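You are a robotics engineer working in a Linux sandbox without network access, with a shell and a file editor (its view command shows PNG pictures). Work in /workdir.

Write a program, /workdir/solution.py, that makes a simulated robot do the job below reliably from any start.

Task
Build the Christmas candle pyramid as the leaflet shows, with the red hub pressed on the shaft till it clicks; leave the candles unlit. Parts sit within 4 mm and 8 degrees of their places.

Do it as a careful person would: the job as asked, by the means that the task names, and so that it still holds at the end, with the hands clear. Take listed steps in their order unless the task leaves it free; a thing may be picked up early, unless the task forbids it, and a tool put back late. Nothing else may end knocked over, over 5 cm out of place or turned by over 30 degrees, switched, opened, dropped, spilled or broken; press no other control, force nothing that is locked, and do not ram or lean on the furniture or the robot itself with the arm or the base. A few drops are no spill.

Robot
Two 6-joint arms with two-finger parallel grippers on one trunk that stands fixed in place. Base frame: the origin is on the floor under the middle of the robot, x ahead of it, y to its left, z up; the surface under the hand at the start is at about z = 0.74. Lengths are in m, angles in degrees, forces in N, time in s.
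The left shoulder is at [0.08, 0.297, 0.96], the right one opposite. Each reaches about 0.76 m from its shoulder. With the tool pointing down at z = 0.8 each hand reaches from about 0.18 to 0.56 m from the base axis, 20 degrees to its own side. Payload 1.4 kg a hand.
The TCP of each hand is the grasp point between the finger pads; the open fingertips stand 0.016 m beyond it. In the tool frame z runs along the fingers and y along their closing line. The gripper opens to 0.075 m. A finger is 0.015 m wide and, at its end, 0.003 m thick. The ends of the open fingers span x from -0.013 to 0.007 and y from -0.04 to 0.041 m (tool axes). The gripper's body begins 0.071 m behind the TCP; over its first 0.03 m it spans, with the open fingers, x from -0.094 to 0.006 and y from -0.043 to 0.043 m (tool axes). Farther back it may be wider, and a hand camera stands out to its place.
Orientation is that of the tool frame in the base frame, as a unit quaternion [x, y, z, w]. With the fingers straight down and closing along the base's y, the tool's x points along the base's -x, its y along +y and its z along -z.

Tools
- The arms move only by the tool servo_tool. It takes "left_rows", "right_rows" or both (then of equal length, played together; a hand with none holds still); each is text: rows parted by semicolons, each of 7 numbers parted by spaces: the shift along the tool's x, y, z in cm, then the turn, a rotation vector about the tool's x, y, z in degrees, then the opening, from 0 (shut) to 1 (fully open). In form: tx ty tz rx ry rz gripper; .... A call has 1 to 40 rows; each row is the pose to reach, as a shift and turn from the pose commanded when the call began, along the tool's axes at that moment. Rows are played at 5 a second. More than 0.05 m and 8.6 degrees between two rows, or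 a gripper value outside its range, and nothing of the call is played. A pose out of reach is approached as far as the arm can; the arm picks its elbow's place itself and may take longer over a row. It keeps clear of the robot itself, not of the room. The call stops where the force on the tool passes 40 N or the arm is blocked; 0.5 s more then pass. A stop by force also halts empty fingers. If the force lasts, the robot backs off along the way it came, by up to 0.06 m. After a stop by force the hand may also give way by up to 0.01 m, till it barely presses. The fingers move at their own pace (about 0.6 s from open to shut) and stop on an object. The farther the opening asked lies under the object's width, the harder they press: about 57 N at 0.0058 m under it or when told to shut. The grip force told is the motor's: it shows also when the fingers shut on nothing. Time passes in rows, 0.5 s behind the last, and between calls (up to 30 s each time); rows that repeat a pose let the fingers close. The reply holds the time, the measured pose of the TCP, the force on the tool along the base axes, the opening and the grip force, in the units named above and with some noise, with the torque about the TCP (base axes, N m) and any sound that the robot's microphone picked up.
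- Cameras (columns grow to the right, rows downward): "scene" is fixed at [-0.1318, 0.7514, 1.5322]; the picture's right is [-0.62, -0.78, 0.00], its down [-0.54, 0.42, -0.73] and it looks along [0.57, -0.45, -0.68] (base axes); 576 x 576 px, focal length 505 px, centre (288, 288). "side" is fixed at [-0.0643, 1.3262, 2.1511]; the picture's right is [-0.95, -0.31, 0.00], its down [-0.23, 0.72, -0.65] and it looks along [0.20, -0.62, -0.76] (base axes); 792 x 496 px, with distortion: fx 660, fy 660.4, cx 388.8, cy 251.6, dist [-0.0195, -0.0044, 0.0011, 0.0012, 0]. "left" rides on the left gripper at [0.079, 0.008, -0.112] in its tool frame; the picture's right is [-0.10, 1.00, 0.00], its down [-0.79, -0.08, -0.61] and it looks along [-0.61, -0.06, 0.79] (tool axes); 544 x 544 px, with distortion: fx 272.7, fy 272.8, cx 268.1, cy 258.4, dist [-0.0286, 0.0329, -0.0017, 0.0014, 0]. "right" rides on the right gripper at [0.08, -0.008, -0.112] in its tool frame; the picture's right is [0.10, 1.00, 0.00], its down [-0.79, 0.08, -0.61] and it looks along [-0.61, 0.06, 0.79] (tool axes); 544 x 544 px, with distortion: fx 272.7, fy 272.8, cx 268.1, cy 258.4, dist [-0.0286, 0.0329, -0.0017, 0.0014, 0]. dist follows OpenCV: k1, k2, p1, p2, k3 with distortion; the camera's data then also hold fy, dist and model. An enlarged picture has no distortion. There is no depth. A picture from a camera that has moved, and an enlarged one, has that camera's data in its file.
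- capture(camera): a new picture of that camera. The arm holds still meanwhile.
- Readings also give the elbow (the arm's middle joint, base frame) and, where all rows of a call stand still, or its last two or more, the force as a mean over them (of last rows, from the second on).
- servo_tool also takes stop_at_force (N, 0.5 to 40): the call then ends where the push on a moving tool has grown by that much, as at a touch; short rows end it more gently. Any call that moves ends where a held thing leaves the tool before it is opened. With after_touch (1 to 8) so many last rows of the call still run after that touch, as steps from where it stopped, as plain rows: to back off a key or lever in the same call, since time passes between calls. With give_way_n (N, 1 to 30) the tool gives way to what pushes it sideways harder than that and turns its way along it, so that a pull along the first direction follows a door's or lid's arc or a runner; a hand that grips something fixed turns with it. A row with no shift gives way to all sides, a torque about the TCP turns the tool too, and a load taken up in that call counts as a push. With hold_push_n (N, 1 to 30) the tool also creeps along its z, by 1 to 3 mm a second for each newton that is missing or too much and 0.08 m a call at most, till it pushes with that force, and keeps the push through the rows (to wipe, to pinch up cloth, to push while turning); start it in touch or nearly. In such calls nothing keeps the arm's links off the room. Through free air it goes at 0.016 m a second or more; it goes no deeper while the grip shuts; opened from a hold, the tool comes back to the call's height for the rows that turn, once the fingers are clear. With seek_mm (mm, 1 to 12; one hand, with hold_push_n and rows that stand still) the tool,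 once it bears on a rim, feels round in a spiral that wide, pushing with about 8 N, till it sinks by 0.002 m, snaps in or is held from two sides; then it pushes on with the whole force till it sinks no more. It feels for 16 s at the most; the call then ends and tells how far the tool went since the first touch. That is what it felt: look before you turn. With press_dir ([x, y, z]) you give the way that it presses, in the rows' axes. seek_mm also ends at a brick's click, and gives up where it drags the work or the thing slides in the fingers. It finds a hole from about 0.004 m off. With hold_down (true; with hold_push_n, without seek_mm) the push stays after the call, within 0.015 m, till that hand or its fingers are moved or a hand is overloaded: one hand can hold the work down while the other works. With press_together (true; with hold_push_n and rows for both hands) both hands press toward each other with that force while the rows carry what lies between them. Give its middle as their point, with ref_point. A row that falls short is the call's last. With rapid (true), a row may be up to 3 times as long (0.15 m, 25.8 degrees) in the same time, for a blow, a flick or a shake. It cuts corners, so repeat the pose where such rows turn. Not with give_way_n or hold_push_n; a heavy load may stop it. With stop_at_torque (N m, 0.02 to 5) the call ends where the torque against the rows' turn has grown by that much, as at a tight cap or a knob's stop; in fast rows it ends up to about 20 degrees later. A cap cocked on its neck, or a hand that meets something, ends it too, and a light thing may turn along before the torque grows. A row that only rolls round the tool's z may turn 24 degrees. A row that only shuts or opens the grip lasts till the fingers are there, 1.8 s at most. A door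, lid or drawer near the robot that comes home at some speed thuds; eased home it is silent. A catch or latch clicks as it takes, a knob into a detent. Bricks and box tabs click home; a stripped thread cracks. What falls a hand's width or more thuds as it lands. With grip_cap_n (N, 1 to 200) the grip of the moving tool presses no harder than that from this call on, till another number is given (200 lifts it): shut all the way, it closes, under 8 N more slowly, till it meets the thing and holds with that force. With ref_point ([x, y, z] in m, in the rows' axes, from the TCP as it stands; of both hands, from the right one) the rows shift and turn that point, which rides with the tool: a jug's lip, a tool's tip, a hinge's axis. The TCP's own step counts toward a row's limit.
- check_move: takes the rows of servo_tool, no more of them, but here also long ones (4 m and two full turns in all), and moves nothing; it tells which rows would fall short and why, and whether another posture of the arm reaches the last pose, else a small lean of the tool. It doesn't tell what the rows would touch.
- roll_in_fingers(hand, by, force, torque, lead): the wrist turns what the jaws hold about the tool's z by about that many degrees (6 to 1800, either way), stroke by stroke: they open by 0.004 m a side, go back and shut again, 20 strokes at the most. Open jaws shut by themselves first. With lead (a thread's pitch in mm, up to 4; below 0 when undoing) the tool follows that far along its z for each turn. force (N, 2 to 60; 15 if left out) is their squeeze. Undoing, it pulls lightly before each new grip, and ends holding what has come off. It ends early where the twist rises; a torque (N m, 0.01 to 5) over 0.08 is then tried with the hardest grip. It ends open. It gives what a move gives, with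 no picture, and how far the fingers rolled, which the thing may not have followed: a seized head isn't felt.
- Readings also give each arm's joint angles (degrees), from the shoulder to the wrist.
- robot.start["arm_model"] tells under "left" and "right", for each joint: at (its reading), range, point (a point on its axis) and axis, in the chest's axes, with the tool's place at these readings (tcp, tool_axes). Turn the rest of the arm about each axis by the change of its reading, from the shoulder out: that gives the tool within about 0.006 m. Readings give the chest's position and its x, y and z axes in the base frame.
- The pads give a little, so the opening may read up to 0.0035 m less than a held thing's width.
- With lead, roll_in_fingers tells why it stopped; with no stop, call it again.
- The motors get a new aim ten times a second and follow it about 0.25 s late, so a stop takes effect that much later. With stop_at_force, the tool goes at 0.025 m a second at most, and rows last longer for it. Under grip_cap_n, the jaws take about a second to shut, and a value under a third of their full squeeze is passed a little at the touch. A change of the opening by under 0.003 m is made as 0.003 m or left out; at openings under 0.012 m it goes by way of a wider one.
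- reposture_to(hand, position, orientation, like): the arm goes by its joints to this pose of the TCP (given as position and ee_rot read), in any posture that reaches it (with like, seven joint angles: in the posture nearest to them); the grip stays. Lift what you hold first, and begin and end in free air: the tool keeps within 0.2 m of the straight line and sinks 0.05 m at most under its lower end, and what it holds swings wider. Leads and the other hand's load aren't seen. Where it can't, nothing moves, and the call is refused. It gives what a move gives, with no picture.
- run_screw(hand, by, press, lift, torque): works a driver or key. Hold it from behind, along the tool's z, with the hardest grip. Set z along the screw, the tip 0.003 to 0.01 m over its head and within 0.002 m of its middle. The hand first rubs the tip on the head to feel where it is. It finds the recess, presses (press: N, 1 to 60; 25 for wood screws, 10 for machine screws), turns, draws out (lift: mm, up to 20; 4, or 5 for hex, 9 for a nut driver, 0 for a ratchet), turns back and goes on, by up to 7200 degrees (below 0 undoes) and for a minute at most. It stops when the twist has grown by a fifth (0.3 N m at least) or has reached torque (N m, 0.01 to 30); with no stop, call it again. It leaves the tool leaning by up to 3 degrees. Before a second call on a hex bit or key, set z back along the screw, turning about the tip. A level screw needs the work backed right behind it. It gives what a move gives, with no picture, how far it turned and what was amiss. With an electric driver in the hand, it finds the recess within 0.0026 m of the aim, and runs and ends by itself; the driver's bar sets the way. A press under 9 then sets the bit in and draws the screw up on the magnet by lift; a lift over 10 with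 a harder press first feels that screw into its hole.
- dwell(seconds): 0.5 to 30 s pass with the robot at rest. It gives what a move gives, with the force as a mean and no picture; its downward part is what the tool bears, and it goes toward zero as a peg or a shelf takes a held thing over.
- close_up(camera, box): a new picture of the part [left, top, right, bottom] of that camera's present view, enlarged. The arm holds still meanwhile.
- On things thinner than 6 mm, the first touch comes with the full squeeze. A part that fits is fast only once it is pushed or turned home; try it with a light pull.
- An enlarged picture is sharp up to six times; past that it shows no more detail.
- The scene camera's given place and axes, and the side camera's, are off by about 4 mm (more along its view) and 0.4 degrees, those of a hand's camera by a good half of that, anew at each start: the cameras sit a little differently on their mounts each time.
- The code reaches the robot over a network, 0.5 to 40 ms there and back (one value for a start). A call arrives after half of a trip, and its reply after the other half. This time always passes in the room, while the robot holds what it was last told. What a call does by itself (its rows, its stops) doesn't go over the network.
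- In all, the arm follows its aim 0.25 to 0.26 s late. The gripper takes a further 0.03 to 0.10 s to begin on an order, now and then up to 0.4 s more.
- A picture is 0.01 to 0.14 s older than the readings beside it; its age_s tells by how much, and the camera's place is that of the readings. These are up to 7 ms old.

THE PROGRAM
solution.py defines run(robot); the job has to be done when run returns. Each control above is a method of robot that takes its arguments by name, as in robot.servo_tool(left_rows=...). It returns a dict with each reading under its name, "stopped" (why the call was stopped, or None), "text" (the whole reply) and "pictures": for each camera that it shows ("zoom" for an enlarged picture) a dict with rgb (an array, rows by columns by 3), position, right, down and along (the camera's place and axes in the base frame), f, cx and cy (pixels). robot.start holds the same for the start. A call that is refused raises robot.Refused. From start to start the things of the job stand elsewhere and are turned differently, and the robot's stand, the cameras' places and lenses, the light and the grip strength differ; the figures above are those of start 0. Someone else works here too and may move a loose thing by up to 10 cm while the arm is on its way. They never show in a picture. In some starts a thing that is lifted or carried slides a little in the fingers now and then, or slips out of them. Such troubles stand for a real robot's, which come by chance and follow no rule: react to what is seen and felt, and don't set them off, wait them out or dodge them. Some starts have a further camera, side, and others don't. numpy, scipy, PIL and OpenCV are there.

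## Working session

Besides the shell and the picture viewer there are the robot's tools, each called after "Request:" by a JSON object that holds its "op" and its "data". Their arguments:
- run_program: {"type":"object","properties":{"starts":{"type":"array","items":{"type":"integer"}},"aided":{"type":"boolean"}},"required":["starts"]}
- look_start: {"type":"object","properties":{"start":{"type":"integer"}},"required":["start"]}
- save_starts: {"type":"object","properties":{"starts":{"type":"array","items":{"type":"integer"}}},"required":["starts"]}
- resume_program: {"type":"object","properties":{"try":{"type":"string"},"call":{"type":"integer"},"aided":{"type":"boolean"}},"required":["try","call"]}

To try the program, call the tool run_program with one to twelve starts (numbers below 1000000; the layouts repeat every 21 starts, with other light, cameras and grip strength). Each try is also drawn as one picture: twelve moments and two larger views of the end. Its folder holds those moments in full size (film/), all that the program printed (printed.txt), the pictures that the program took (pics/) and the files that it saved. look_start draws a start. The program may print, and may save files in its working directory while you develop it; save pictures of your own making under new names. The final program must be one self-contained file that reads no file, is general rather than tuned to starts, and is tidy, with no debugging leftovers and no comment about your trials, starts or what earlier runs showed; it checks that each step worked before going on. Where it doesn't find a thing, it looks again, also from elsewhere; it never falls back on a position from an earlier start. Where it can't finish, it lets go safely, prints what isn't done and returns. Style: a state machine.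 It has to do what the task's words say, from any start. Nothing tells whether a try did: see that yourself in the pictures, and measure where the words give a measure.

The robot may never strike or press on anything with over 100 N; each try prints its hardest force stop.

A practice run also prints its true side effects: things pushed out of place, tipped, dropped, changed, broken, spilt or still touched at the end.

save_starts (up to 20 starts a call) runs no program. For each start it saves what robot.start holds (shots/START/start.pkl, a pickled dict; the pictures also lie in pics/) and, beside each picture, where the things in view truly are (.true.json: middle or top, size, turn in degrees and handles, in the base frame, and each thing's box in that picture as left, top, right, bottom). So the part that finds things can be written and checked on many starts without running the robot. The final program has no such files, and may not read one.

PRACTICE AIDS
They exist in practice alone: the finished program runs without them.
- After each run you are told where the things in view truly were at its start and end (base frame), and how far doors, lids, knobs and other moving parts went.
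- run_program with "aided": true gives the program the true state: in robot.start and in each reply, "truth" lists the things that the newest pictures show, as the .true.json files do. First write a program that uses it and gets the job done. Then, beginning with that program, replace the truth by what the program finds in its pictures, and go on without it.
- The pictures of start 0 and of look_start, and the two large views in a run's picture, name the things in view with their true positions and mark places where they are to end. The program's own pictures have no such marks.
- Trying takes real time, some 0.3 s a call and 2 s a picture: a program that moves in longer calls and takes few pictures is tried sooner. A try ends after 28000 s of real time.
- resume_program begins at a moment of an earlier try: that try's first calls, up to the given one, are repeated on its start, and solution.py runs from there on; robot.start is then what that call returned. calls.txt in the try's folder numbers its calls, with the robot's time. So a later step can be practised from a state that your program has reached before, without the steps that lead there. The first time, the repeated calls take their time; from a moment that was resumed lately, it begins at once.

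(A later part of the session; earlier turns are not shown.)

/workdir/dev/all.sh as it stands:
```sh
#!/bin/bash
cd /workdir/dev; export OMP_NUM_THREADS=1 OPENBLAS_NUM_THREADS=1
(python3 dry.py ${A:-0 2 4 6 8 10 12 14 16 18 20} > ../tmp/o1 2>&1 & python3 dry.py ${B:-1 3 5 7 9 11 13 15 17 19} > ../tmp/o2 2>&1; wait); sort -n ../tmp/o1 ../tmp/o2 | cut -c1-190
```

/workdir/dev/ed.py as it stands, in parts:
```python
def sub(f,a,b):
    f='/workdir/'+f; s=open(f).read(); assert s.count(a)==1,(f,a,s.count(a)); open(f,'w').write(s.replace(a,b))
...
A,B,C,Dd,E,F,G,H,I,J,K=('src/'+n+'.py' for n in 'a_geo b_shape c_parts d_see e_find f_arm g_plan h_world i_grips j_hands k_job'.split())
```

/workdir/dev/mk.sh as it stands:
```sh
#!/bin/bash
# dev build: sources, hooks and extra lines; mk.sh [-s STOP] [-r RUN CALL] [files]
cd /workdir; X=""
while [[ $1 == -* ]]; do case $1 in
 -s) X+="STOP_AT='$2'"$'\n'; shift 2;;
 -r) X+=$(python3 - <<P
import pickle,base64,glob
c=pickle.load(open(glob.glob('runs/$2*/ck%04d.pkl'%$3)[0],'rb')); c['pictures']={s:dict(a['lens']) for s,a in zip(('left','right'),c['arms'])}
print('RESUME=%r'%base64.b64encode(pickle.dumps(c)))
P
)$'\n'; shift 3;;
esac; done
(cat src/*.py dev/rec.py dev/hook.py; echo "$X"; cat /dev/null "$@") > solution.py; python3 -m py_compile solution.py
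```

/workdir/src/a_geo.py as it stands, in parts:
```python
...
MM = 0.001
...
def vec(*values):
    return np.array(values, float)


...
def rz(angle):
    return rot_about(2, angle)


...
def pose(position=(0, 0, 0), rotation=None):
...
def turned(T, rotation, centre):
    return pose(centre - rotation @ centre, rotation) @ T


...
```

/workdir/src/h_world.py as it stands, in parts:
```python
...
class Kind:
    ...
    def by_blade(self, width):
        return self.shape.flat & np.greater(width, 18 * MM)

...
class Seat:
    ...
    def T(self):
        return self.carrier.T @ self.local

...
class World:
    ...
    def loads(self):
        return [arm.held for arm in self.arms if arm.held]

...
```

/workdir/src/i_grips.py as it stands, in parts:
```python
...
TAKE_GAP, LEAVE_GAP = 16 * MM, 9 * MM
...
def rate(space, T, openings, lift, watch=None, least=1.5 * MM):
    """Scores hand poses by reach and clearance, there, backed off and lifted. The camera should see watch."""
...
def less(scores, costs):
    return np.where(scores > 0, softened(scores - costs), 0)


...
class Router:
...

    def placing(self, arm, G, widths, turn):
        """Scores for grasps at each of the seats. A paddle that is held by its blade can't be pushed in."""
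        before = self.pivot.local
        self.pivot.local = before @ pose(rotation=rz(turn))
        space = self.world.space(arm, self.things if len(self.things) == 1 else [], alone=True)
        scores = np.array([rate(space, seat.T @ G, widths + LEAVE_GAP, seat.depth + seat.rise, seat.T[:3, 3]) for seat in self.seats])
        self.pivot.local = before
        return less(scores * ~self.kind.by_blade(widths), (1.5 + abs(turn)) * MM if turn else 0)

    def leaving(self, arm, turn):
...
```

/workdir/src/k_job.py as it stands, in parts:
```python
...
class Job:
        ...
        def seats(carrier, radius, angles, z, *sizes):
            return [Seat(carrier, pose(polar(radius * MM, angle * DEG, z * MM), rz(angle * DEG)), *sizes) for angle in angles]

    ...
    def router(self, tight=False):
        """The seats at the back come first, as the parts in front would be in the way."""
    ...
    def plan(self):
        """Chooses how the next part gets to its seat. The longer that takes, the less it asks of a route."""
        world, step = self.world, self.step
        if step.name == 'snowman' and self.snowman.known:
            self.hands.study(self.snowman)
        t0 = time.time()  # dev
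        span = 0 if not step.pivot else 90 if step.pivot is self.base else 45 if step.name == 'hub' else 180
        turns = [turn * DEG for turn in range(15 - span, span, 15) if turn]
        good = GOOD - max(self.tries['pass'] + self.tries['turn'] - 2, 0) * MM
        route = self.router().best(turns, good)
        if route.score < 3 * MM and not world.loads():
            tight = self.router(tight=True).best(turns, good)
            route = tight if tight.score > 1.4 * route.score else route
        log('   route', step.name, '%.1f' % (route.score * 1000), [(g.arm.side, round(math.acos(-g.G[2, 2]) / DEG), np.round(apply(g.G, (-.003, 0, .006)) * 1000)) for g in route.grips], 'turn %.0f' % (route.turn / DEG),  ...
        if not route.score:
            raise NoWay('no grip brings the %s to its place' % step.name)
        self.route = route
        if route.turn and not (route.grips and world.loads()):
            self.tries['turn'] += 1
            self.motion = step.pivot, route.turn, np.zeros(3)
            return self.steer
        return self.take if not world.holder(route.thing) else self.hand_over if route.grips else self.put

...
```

```bash
cd /workdir && cat src/g_plan.py src/f_arm.py
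```

```text
# ---------------------------------------------------------------------------------------------
# Planning: clearance from the room, the kit and the other arm; ways between postures.
# ---------------------------------------------------------------------------------------------

ROOM = vec(
    ((-212, -380, -99), (130, 380, -1.5)),     # tray, which a fingertip may just touch
    ((-999, -600, -999), (220, 600, -10.5)),   # table, likewise
    ((-310, -999, -99), (400, -570, 999)),     # armoire
    ((-999, 580, -99), (400, 999, 999)),       # left wall
    ((128, -450, 55), (400, 450, 105)),        # ledge under the leaflets
    ((155, -450, 55), (400, 450, 190)),        # leaflets
    ((170, -999, 190), (400, 999, 999)),
    ((30, -520, 497), (400, 520, 999)),        # shelf
    ((-110, 415, -9), (110, 600, 35)),         # cloths
    ((-230, -560, -9), (100, -392, 28))) * MM
RIMS = np.vstack([np.linspace(*ends, 150) for ends in vec(
    ((-212, -380, -1), (-212, 380, -1)), ((-212, -380, -1), (130, -380, -1)), ((-212, 380, -1), (130, 380, -1)),
    ((128, -450, 55), (128, 450, 55)), ((128, -450, 105), (128, 450, 105)), ((155, -450, 190), (155, 450, 190))) * MM])
TRUNK = vec([(-0.4, -0.44, 0.84), (0.185, 0.44, 0.905)],
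            [(0, 0.23, 0.9), (0.135, 0.37, 1.03)], [(0, -0.37, 0.9), (0.135, -0.23, 1.03)])


def box_distance(points, boxes):
    """From points (..., 3) to the nearest of some boxes, each given by two corners."""
    nearest = np.full(points.shape[:-1], 1.0)
    low, high = points.reshape(-1, 3).min(0) - 0.08, points.reshape(-1, 3).max(0) + 0.08
    for start, end in boxes[(boxes[:, 0] < high).all(1) & (boxes[:, 1] > low).all(1)]:
        out = np.maximum(start - points, points - end)
        nearest = np.minimum(nearest, norm(np.maximum(out, 0)) + np.minimum(out.max(-1), 0))
    return nearest


def hand_distance(arm, points, opening):
    """How far points, given in the tool's axes, lie from the fingers; the body counts as 3 mm larger."""
    folded = points.copy()
    folded[..., 1] = np.abs(points[..., 1]) - opening / 2
    body = np.minimum(arm.hand.shape.distance(points), arm.stalk.shape.distance(points - np.float32(arm.stalk.local[:3, 3])))
    return np.minimum(arm.fingers[0].shape.distance(folded), body - 3 * MM)


def hand_points(arm, opening, which):
    """The hand's skin or corners, in the tool's axes."""
    places = [np.zeros(3), arm.stalk.local[:3, 3], EY * opening / 2, -EY * opening / 2]
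    return np.vstack([getattr(frame.shape, which) + place for frame, place in zip(arm.solids(), places)])


def hull(arm, q, opening):
    """The corners of the hand and the balls of the arm in some postures."""
    return apply(arm.pose_at(q), hand_points(arm, opening, 'corners')), arm.balls_at(q)


def arms_apart(a, b):
    """The room between two hulls, beyond what the robot itself keeps."""
    def between(points, balls):
        return norm(points[..., None, :] - balls[..., None, :, :]) - LINK_RADII

    return np.min([(between(a[1], b[1]) - LINK_RADII[:, None]).min((-1, -2)) - 15 * MM,
                   between(a[0], b[1]).min((-1, -2)) - 20 * MM, between(b[0], a[1]).min((-1, -2)) - 20 * MM], 0)


class Space:
    """What an arm has to keep clear of."""

    def __init__(self, arm, solids, other=None):
        self.arm = arm
        self.other = other and hull(other, other.q, other.width)
        solids = list(solids) + (other.solids() if other else [])
        cloud = np.vstack([apply(solid.T, solid.shape.skin) for solid in solids])
        self.cloud = np.float32(cloud[(cloud[:, 2] > 0.5 * MM) | (box_distance(cloud, ROOM[:1]) > 2 * MM)])
        self.coarse = thinned(self.cloud[self.cloud[:, 2] > 30 * MM], 15 * MM)
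        self.cloud = np.vstack([self.cloud, np.float32(RIMS)])

    def clearance(self, q, opening, load=None):
        """The least gap in each posture, up to FAR. load is a shape and its pose in the hand."""
        q = np.reshape(q, (-1, 6))
        return np.concatenate([self.gaps(q[k:k + 12], opening, load) for k in range(0, len(q), 12)] + [np.zeros(0)])

    def gaps(self, q, opening, load):
        arm = self.arm
        T, balls = arm.pose_at(q), arm.balls_at(q)
        corners = hand_points(arm, opening, 'corners')
        if load:
            corners = np.vstack([corners, apply(load[1], load[0].corners)])
        corners = apply(T, corners)
        gaps = [box_distance(corners, ROOM).min(1), (box_distance(balls, ROOM) - LINK_RADII).min(1),
                box_distance(apply(inv(arm.stand), corners), TRUNK).min(1) - 5 * MM,
                (box_distance(apply(inv(arm.stand), balls[:, 5:]), TRUNK) - LINK_RADII[5:]).min(1)]
        if len(self.coarse):
            squares = (balls ** 2).sum(-1)[..., None] - 2 * balls @ self.coarse.T + (self.coarse ** 2).sum(1)
            gaps.append((np.sqrt(np.maximum(squares.min(2), 0)) - LINK_RADII).min(1) - 10 * MM)
        if self.other:
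            gaps.append(arms_apart((corners, balls), self.other))
        low, high = corners.min((0, 1)) - FAR, corners.max((0, 1)) + FAR
        near = self.cloud[((self.cloud > low) & (self.cloud < high)).all(1)]
        if len(near):
            gaps.append(hand_distance(arm, apply(np.float32(inv(T)), near), opening).min(1))
            if load:
                gaps.append(load[0].distance(apply(np.float32(inv(T @ load[1])), near)).min(1) - 2 * MM)
        return np.minimum(np.min(gaps, 0), FAR - 3 * MM)

    def way(self, start, goal, opening, load=None):
        """Postures that lead from start to goal, found by growing a tree from each; None if there are none.
        The longer the search takes, the less room it asks for."""
        arm, rng, ends = self.arm, np.random.default_rng(0), np.array([start, goal])
        at_ends = np.minimum(self.clearance(ends, opening, load), 14 * MM) - 1.5 * MM

        def marks(q):
            return apply(arm.pose_at(q), vec((0, 0, 0), (0.09, 0, -0.12), (-0.04, 0, -0.2)))

        def apart(a, b):
            return norm(marks(a) - marks(b)).max(-1) + 0.06 * np.abs(a - b).max(-1)

        def advance(a, b, margin):
            """b if the straight way to it is free, or else a posture well short of what is in the way."""
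            q = a + (b - a) * np.linspace(0, 1, 3 + int(apart(a, b) / (12 * MM)))[:, None]
            need = np.minimum(margin, (at_ends + apart(q[:, None], ends) / 8).min(1))
            for k in range(1, len(q), 6):
                tight = self.clearance(q[k:k + 6], opening, load) < need[k:k + 6]
                if tight.any():
                    return q[int((k + tight.argmax() - 1) * 0.7)]
            return b

        def grow(tree, target, margin):
            branch = tree[apart(np.array([branch[-1] for branch in tree]), target).argmin()]
            reached = advance(branch[-1], target, margin)
            if reached is target or apart(reached, branch[-1]) > 10 * MM:
                tree.append(branch + [reached])
                return tree[-1]
            return branch

        def targets(end):
            """Postures around an end and, in turn, ones that are drawn back from the work."""
            yield end
            for size in itertools.cycle((0.04, 0.1, 0.06, 0.15)):
                T = arm.pose_at(end)
                step = (rng.normal(0, 0.5, 3) * (1, 1, 0) + EZ * rng.random() - T[:3, 2] * rng.random()) * size
                near = shifted(T, step)
                q = start + (goal - start) * rng.uniform(-0.1, 1.1) + rng.normal(0, 0.2, 6)
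                q[1:3] += rng.uniform(-1, 0), rng.uniform(-0.4, 0.7)
                yield from (q for q, room in map(arm.angles, (near, arm.pose_at(q)))
                            if room > 0.02 and not (load and arm.pose_at(q)[0, 3] < min(TABLE_EDGE + 60 * MM, T[0, 3])))

        trees, sources = [[[start]], [[goal]]], [targets(start), targets(goal)]
        for k, margin in enumerate(np.repeat(vec(14, 8, 4, 1.5) * MM, (40, 60, 80, 150))):
            own = grow(trees[k % 2], next(sources[k % 2]), margin)
            other = grow(trees[1 - k % 2], own[-1], margin)
            if other[-1] is own[-1]:
                path = (own + other[-2::-1])[::-1 if k % 2 else 1]
                way = [0]
                while way[-1] < len(path) - 1:
                    way.append(next((i for i in range(len(path) - 1, way[-1] + 1, -1)
                                     if advance(path[way[-1]], path[i], max(margin, 8 * MM)) is path[i]), way[-1] + 1))
                return np.array(path)[way[1:]]
        return None


# ---------------------------------------------------------------------------------------------
# An arm. Its readings are off by some millimetres and degrees, so a Kalman filter learns from
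# the hand camera where it stands, and each joint's offset, sag and play.
# ---------------------------------------------------------------------------------------------

FULL_OPENING = 75 * MM
KIT_GUESS = vec(0.53, 0.11, 0.749)
STAND, OFFSET, SAG, PLAY, STRAY, DRIFT = (slice(a, b) for a, b in
                                          ((0, 6), (6, 12), (12, 18), (18, 24), (24, 30), (30, 33)))
ARM_DOUBT = np.concatenate([vec(20, 20, 6) * MM, vec(0.6, 0.8, 2.5) * DEG, vec(0.5, 1.5, 1.5, 2.5, 2.5, 2.5) * DEG,
                            vec(0, 0.15, 0.2, 0.8, 1.0, 0.5) * DEG, vec(0.07, 0.02, 0.02, 0.04, 0.06, 0.06) * DEG,
                            vec(0.06, 0.05, 0.08, 0.12, 0.15, 0.15) * DEG, vec(0.6, 0.6, 0.6) * MM])
SLACK = vec(0.13, 0.1, 0.1, 0.1, 0.1, 0.1) * DEG
STIFFNESS = vec(120, 120, 120, 11, 11, 11)
FRICTION_LAG = vec(0.03, 0.03, 0.1, 0.25, 0.18, 0.18) * DEG
LINK_RADII = vec(42, 45, 48, 42, 40, 40, 40, 46, 41) * MM


class Blocked(Exception):
    """A move ended before its goal."""


class Stopped(Blocked):
    """The robot has ended a move, and has given both arms new aims that it doesn't tell."""


class Short(Stopped):
    """The robot has found a pose out of its reach."""


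class NoWay(Blocked):
    """A move was not begun, as it would not have been safe."""


def link_balls(root, q):
    """Centres of the balls of LINK_RADII that cover the arm from its shoulder to its wrist."""
    points, axes, _ = arm_frames(root, q)
    shoulder, elbow, knuckle, wrist = (points[..., k, :] for k in (1, 2, 3, 4))
    fore = rz(q[..., 0]) @ ry(q[..., 1] + q[..., 2])
    return np.stack([(shoulder + elbow) / 2, (shoulder + 3 * elbow) / 4, elbow]
                    + [elbow + fore @ (FOREARM * (share, 0, 0.95)) for share in (0.2, 0.4, 0.6, 0.8)]
                    + [knuckle, wrist + axes[..., 4, :] * 0.068], -2)


class Arm:
    """news is the latest of the robot's replies. The place that it gives for the camera differs from
    that of the TCP by a warp of some millimetres; the first is nearer the truth, but rows go by the second."""

    def __init__(self, robot, side, news):
        self.robot, self.side, self.news, self.warp = robot, side, news, np.zeros(3)
        self.root = vec(0.06, 0.3 if side == 'left' else -0.3, 0.96)
        self.anchor = pose(self.root - KIT_GUESS)
        self.state, self.covariance = np.zeros(len(ARM_DOUBT)), np.diag(ARM_DOUBT ** 2)
        self.state[PLAY][0] = SLACK[0]
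        self.command = self.read_pose(robot.start)
        self.reading = arm_angles(self.root, self.command)[0]
        self.play = np.zeros(6)
        self.mount = inv(self.command) @ camera_pose(robot.start['pictures'][side])
        self.lens = robot.start['pictures'][side]
        self.hand = Frame(pose(), None, palm_shape())
        self.camera = Frame(self.mount, self.hand)
        self.stalk = Frame(pose(self.mount[:3, 3]), self.hand, camera_shape())
        self.fingers = [Frame(pose(), self.hand, finger_shape(sign)) for sign in (1, -1)]
        for frame in self.solids():
            frame.blur = 1.5 * MM
        self.grip, self.held, self.gain, self.strain, self.droop, self.clicks = 1.0, None, None, 0.0, np.zeros(3), 0
        self.take_in(robot.start)

    def solids(self):
        return [self.hand, self.stalk] + self.fingers

    def load(self):
        return self.held and (self.held.shape, self.held.local)

    def read_pose(self, reply):
        return pose(reply[self.side + '_position'], Rotation.from_quat(reply[self.side + '_ee_rot']).as_matrix())

    # ----- from readings to the world and back

    def footing(self, state=None):
        state = self.state if state is None else state
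        return shifted(nudged(self.anchor, state[STAND]), state[DRIFT])

    @property
    def stand(self):
        """The robot's base frame."""
        return self.footing() @ pose(-self.root)

    def errors(self, q, play, state):
        points, axes, T = arm_frames(np.zeros(3), q)
        weights = ((points[..., 2, :], 4, 1), (points[..., 3, :], 7, 2), (apply(T, (-0.035, 0, -0.11)), 9, 5))
        torque = sum((np.cross(at[..., None, :] - points, -EZ * weight) * axes).sum(-1) * (np.arange(6) <= last)
                     for at, weight, last in weights)
        return state[OFFSET] + state[STRAY] + state[SAG] * torque - state[PLAY] * play

    def true_pose(self, state):
        q = self.reading + self.errors(self.reading, self.play, state)
        return self.footing(state) @ arm_frames(np.zeros(3), q)[2]

    def angles(self, T):
        """The true joint angles for hand poses, and the room that is left to the joints' limits."""
        q, room = arm_angles(np.zeros(3), inv(self.footing()) @ T)
        told = q - self.state[OFFSET]
        return q, np.minimum(room, np.minimum(told - JOINT_LOW, JOINT_HIGH - told).min(-1))

    def pose_at(self, q):
        return self.footing() @ arm_frames(np.zeros(3), q)[2]

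    def balls_at(self, q):
        return apply(self.footing(), link_balls(np.zeros(3), q))

    @property
    def q(self):
        return self.angles(self.hand.T)[0]

    def moved_to(self, reading):
        step = reading - self.reading
        self.reading, self.play = reading, np.clip(self.play + step / SLACK, -1, 1)
        keep = np.ones(len(self.state))
        keep[STRAY] = np.exp(-np.abs(step) / (4 * DEG) - norm(step) / (40 * DEG))
        keep[DRIFT] = math.exp(-norm(step) / (25 * DEG))
        self.state = self.state * keep
        self.covariance = self.covariance * np.outer(keep, keep) + np.diag((1 - keep ** 2) * ARM_DOUBT ** 2)
        self.hand.local = self.true_pose(self.state)

    def take_in(self, reply):
        self.news.update(reply)
        self.moved_to(arm_angles(self.root - self.warp, self.read_pose(reply))[0])
        self.width = reply[self.side + '_gripper_width']
        self.force = self.stand[:3, :3] @ reply[self.side + '_contact_force']
        for finger, sign in zip(self.fingers, (1, -1)):
            finger.local = pose((0, sign * self.width / 2, 0))

    def doubt(self):
        """The covariance of the hand's pose. Under strain the arm bends by more than it reads."""
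        self.expected = self.true_pose(self.state)
        self.slopes = np.column_stack([gap(self.expected, self.true_pose(self.state + step)) / 1e-5
                                       for step in np.eye(len(self.state)) * 1e-5])
        self.before = self.slopes @ self.covariance @ self.slopes.T + spread(0.15, 0.03) + spread(3, 0.6) * self.strain ** 2
        return self.before

    def forget(self):
        """The tray is loose, and a knock may have shifted it."""
        self.covariance[STAND, STAND] += spread((4, 4, 0), (0, 0, 0.6))

    def learn(self, covariance):
        """Takes in a fit that began with doubt() and has left the hand with this covariance."""
        gain = self.covariance @ self.slopes.T @ np.linalg.inv(self.before)
        self.state = self.state + gain @ gap(self.expected, self.hand.local)
        self.covariance = self.covariance - gain @ (self.before - covariance) @ gain.T

    # ----- moving

    def send(self, readings):
        """Plays poses, given as the joint readings that they should bring, in calls of 40 rows."""
        poses = arm_frames(self.root - self.warp, np.array(readings))[2]
        for first in range(0, len(poses), 40):
            part = poses[first:first + 40]
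            steps = inv(self.command) @ part
            rows = np.column_stack([steps[:, :3, 3] * 100, rotvec(steps[:, :3, :3]) / DEG, np.full(len(steps), self.grip)])
            text = ';'.join(' '.join('%.4f' % value for value in row) for row in rows)
            reply = self.robot.servo_tool(**{self.side + '_rows': text})
            self.command = part[-1]
            self.take_in(reply)
            self.clicks += any(sound in str(reply.get('heard')) for sound in ('snap', 'click'))
            if reply.get('heard'): log('   SOUND', reply['heard'])  # dev
            if reply['stopped'] or 'out of reach' in reply['text']:
                self.command = self.read_pose(reply)
                raise Stopped(reply['stopped']) if reply['stopped'] else Short('the arm has fallen short')

    def settle(self):
        """Gives the arm a known aim: the pose that it reads."""
        reply = self.robot.dwell(seconds=0.5)
        position, orientation, like = (list(map(float, reply[self.side + name])) for name in ('_position', '_ee_rot', '_joint angles'))
        with contextlib.suppress(self.robot.Refused):
            after = self.robot.reposture_to(hand=self.side, position=position, orientation=orientation, like=like)
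            log('   settle', self.side, gap(self.command, self.read_pose(reply)) / vec(MM, MM, MM, DEG, DEG, DEG), gap(self.read_pose(reply), self.read_pose(after)) / vec(MM, MM, MM, DEG, DEG, DEG), after['time_s'] - reply['time_s'], after['stopped'])
            self.command = self.read_pose(reply)
            self.take_in(after)

    def aim(self):
        return arm_angles(self.root - self.warp, self.command)[0]

    def lead(self, q, force):
        """How far the joints have to be told beyond a posture for the hand to push with a force there."""
        points, axes, T = arm_frames(np.zeros(3), q)
        return (axes * np.cross(T[:3, 3] - points, self.footing()[:3, :3].T @ force)).sum(1) / STIFFNESS

    def follow(self, waypoints, speeds, force=np.zeros(3)):
        """Goes through true joint angles, each at its speed in metres a row, leading the friction."""
        readings, last, play = [self.aim()], self.q, self.play
        for q, speed in zip(waypoints, np.broadcast_to(speeds, len(waypoints))):
            play = np.clip(play + (q - last) / SLACK, -1, 1)
            self.due = q - self.errors(q, play, self.state)
            goal = self.due + FRICTION_LAG * play + self.lead(q, force)
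            start, last = readings[-1], q
            for count in range(1, 400):
                stretch = start + (goal - start) * np.linspace(0, 1, count + 1)[:, None]
                poses = arm_frames(self.root, stretch)[2]
                steps = inv(poses[:-1]) @ poses[1:]
                if max(norm(steps[:, :3, 3]).max() / speed, norm(rotvec(steps[:, :3, :3])).max() / (7.5 * DEG)) <= 1:
                    break
            readings += list(stretch[1:])
        self.send(readings[1:])

    def shortfall(self):
        """By its own readings, how far the hand has stopped from where it was last sent."""
        now, due = self.pose_at(np.array([self.reading, self.due]))
        return due[:3, 3] - now[:3, 3]

    def reach(self, poses):
        """Joint angles for poses that lie no nearer to the joints' limits than is safe, or than the present one."""
        q, room = self.angles(np.array(poses))
        if room.min() < min(-0.03, self.angles(self.hand.T)[1] - 0.01):
            raise NoWay('out of reach')
        return q

    def line(self, T):
        """Joint angles along the straight way to a pose."""
        step = gap(self.hand.T, T)
        count = 1 + int(max(norm(step[:3]) / (20 * MM), norm(step[3:]) / (7 * DEG)))
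        return self.reach([nudged(self.hand.T, step * (k + 1) / count) for k in range(count)])

    def glide(self, T, speed):
        self.follow(self.line(T), speed)

    def creep(self, poses, push=0.0):
        """Goes slowly through poses that lie close together, allowing for the droop, and pushes down."""
        self.follow(self.reach(shifted(np.array(poses), self.droop)), 4 * MM, -EZ * push)

    def hover(self, T):
        """Creeps to a pose in free air and learns how far the soft joints let the hand droop there."""
        for _ in range(3):
            self.creep(self.pose_at(self.line(T)))
            miss = self.shortfall() - self.droop
            log('      hover', miss * 1000, 'droop', self.droop * 1000, 'warp', self.warp * 1000)
            self.droop = np.clip(self.droop + 0.4 * miss, -2.5 * MM, 2.5 * MM)
            if not 1.6 * MM < norm(miss * (1, 1, 0.6)) < 6 * MM:
                break

        self.grip = float(np.clip(opening / FULL_OPENING, 0, 1))
        self.send([self.aim()] * 2)

    # ----- pictures

    def snap(self, spot=None, radius=None):
        """A picture from the hand, or an enlarged one of what lies within radius of a spot."""
        if spot is None:
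            picture = self.robot.capture(camera=self.side)['pictures'][self.side]
        else:
            whole = View(self.lens, self.camera)
            pixel, depth = whole.pixels(spot)
            half = int(np.clip(radius * whole.focal[0] / depth, whole.size[0] / 12 + 1, whole.size.min() / 2 - 1))
            left, top = (int(v) for v in np.clip(whole.distorted(pixel) - half, 0, whole.size - 2 * half))
            box = [left, top, left + 2 * half, top + 2 * half]
            picture = self.robot.close_up(camera=self.side, box=box)['pictures']['zoom']
        seen = camera_pose(picture) @ inv(self.mount)
        self.warp = (seen - self.read_pose(self.news))[:3, 3]
        self.moved_to(arm_angles(self.root, seen)[0])
        return View(picture, self.camera, self.gain)
```

```bash
cd /workdir/dev && cat ed.py && cat > /tmp/e1.py <<'EOF'
from ed import *
sub(I, '''    def placing(self, arm, G, widths, turn):
        """Scores for grasps at each of the seats. A paddle that is held by its blade can't be pushed in."""
        before = self.pivot.local
        self.pivot.local = before @ pose(rotation=rz(turn))
        space = self.world.space(arm, self.things if len(self.things) == 1 else [], alone=True)
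        scores = np.array([rate(space, seat.T @ G, widths + LEAVE_GAP, seat.depth + seat.rise, seat.T[:3, 3]) for seat in self.seats])
        self.pivot.local = before
        return less(scores * ~self.kind.by_blade(widths), (1.5 + abs(turn)) * MM if turn else 0)
''', '''    def after(self, turn, arm, skip):
        """The room for a hand, and the poses of the seats, once the pivot has been turned."""
        before = self.pivot.local
        self.pivot.local = before @ pose(rotation=rz(turn))
        space, places = self.world.space(arm, skip, alone=True), [seat.T for seat in self.seats]
        self.pivot.local = before
        return space, places

    def spoils(self, route):
        """Whether a route's turn would get in the way of its first grip."""
        grip = route.grips[0]
        space = self.after(route.turn, grip.arm, [route.thing])[0]
        return rate(space, route.thing.T @ grip.G[None], vec(grip.opening), 25 * MM, least=-1.5 * MM)[0] < 0.9 * route.score

    def placing(self, arm, G, widths, turn):
        """Scores for grasps at each of the seats. A paddle that is held by its blade can't be pushed in."""
        space, places = self.after(turn, arm, self.things if len(self.things) == 1 else [])
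        scores = np.array([rate(space, T @ G, widths + LEAVE_GAP, seat.depth + seat.rise, T[:3, 3]) for seat, T in zip(self.seats, places)])
        return less(scores * ~self.kind.by_blade(widths), (1.5 + abs(turn)) * MM if turn else 0)
''')
sub(K, "if route.turn and not (route.grips and world.loads()):", "if route.turn and not (route.grips and (world.loads() or self.router().spoils(route))):")
EOF
python3 /tmp/e1.py 2>&1 || (cp /tmp/e1.py e1_tmp.py && python3 e1_tmp.py; rm e1_tmp.py); cd .. && dev/mk.sh && grep -n "def vec" -A3 src/a_geo.py
```

```text
def sub(f,a,b):
    f='/workdir/'+f; s=open(f).read(); assert s.count(a)==1,(f,a,s.count(a)); open(f,'w').write(s.replace(a,b))
def between(f,a,b,new):
    f='/workdir/'+f; s=open(f).read(); i=s.index(a); j=s.index(b,i) if b else len(s); open(f,'w').write(s[:i]+new+s[j:])
A,B,C,Dd,E,F,G,H,I,J,K=('src/'+n+'.py' for n in 'a_geo b_shape c_parts d_see e_find f_arm g_plan h_world i_grips j_hands k_job'.split())
Traceback (most recent call last):
  File "/tmp/e1.py", line 1, in <module>
    from ed import *
ModuleNotFoundError: No module named 'ed'
25:def vec(*values):
26-    return np.array(values, float)
27-
28-
```

```bash
cd /workdir && grep -c spoils src/i_grips.py src/k_job.py && A="8" B="14 9" timeout 570 dev/all.sh; grep -E "stroke|route" tmp/dry8.txt | cut -c1-150 | tail -28
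```

```text
src/i_grips.py:1
src/k_job.py:1
8 kit 556 6 seated 20 over 2 steer 7 calls 486 pics 638 63s None 
9 kit 526 58 seated 20 over 2 steer 4 calls 462 pics 620 57s None 
14 kit 579 158 seated 20 over 3 steer 7 calls 495 pics 648 67s None 
   route candle 12.5 [('right', 42, array([-0., -0., 56.]))] turn 0 1.2s
   route candle 12.4 [] turn 0 0.0s
   route candle 12.9 [('left', 42, array([-0.,  0., 56.]))] turn 0 1.0s
   route candle 12.9 [] turn 0 0.0s
   route hub 12.2 [('right', 48, array([-2.,  0., 33.]))] turn 0 0.3s
   route hub 12.7 [] turn 0 0.0s
   route paddle 10.7 [('left', 48, array([32.,  0., 25.]))] turn 0 2.3s
   route paddle 12.7 [] turn 0 0.0s
   route paddle 9.3 [('left', 54, array([32.,  0., 25.]))] turn 0 1.8s
   route paddle 11.2 [] turn 0 0.0s
   route paddle 6.4 [('left', 90, array([37., -5., 18.]))] turn 0 1.4s
   route paddle 8.4 [] turn 0 0.0s
   route paddle 6.6 [('left', 42, array([35.,  0., 19.]))] turn -105 7.1s
   stroke turntable paddle left lean 54 at [24.98  0.   25.98] -105 [0. 0. 0.] share 1.00 10.9
   route paddle 9.1 [('left', 42, array([33.,  0., 25.]))] turn 0 0.7s
   route paddle 10.9 [] turn 0 0.0s
   route paddle 6.8 [('left', 42, array([33.,  0., 25.]))] turn -60 4.4s
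   route paddle 8.4 [] turn -60 0.1s
   stroke turntable paddle right lean 45 at [29.  -0.  21.2] -60 [0. 0. 0.] share 0.83 9.7
   stroke turntable paddle right lean 30 at [42.01 -0.   22.91] -10 [0. 0. 0.] share 1.00 13.0
   route paddle 11.0 [] turn 0 0.0s
   route paddle 6.5 [('left', 49, array([69., -4., 23.])), ('right', 90, array([ 3.,  0., 23.])), ('left', 30, array([36.,  0., 19.]))] turn 90 4.5s
   stroke turntable paddle left lean 45 at [29.  -0.  21.2] 90 [0. 0. 0.] share 1.00 8.6
   route paddle 6.5 [('left', 49, array([69., -4., 23.])), ('right', 90, array([ 3.,  0., 23.])), ('left', 30, array([36.,  0., 19.]))] turn 0 4.2s
   route paddle 10.0 [('left', 49, array([69., -4., 23.])), ('right', 90, array([ 3.,  0., 23.])), ('left', 30, array([36.,  0., 19.]))] turn 0 4.0s
   route paddle 11.8 [('right', 90, array([ 3.,  0., 23.])), ('left', 30, array([36.,  0., 19.]))] turn 0 0.2s
   route paddle 12.8 [] turn 0 0.0s
   stroke turntable paddle left lean 42 at [29.16  0.   21.56] 25 [0. 0. 0.] share 1.00 12.1
```

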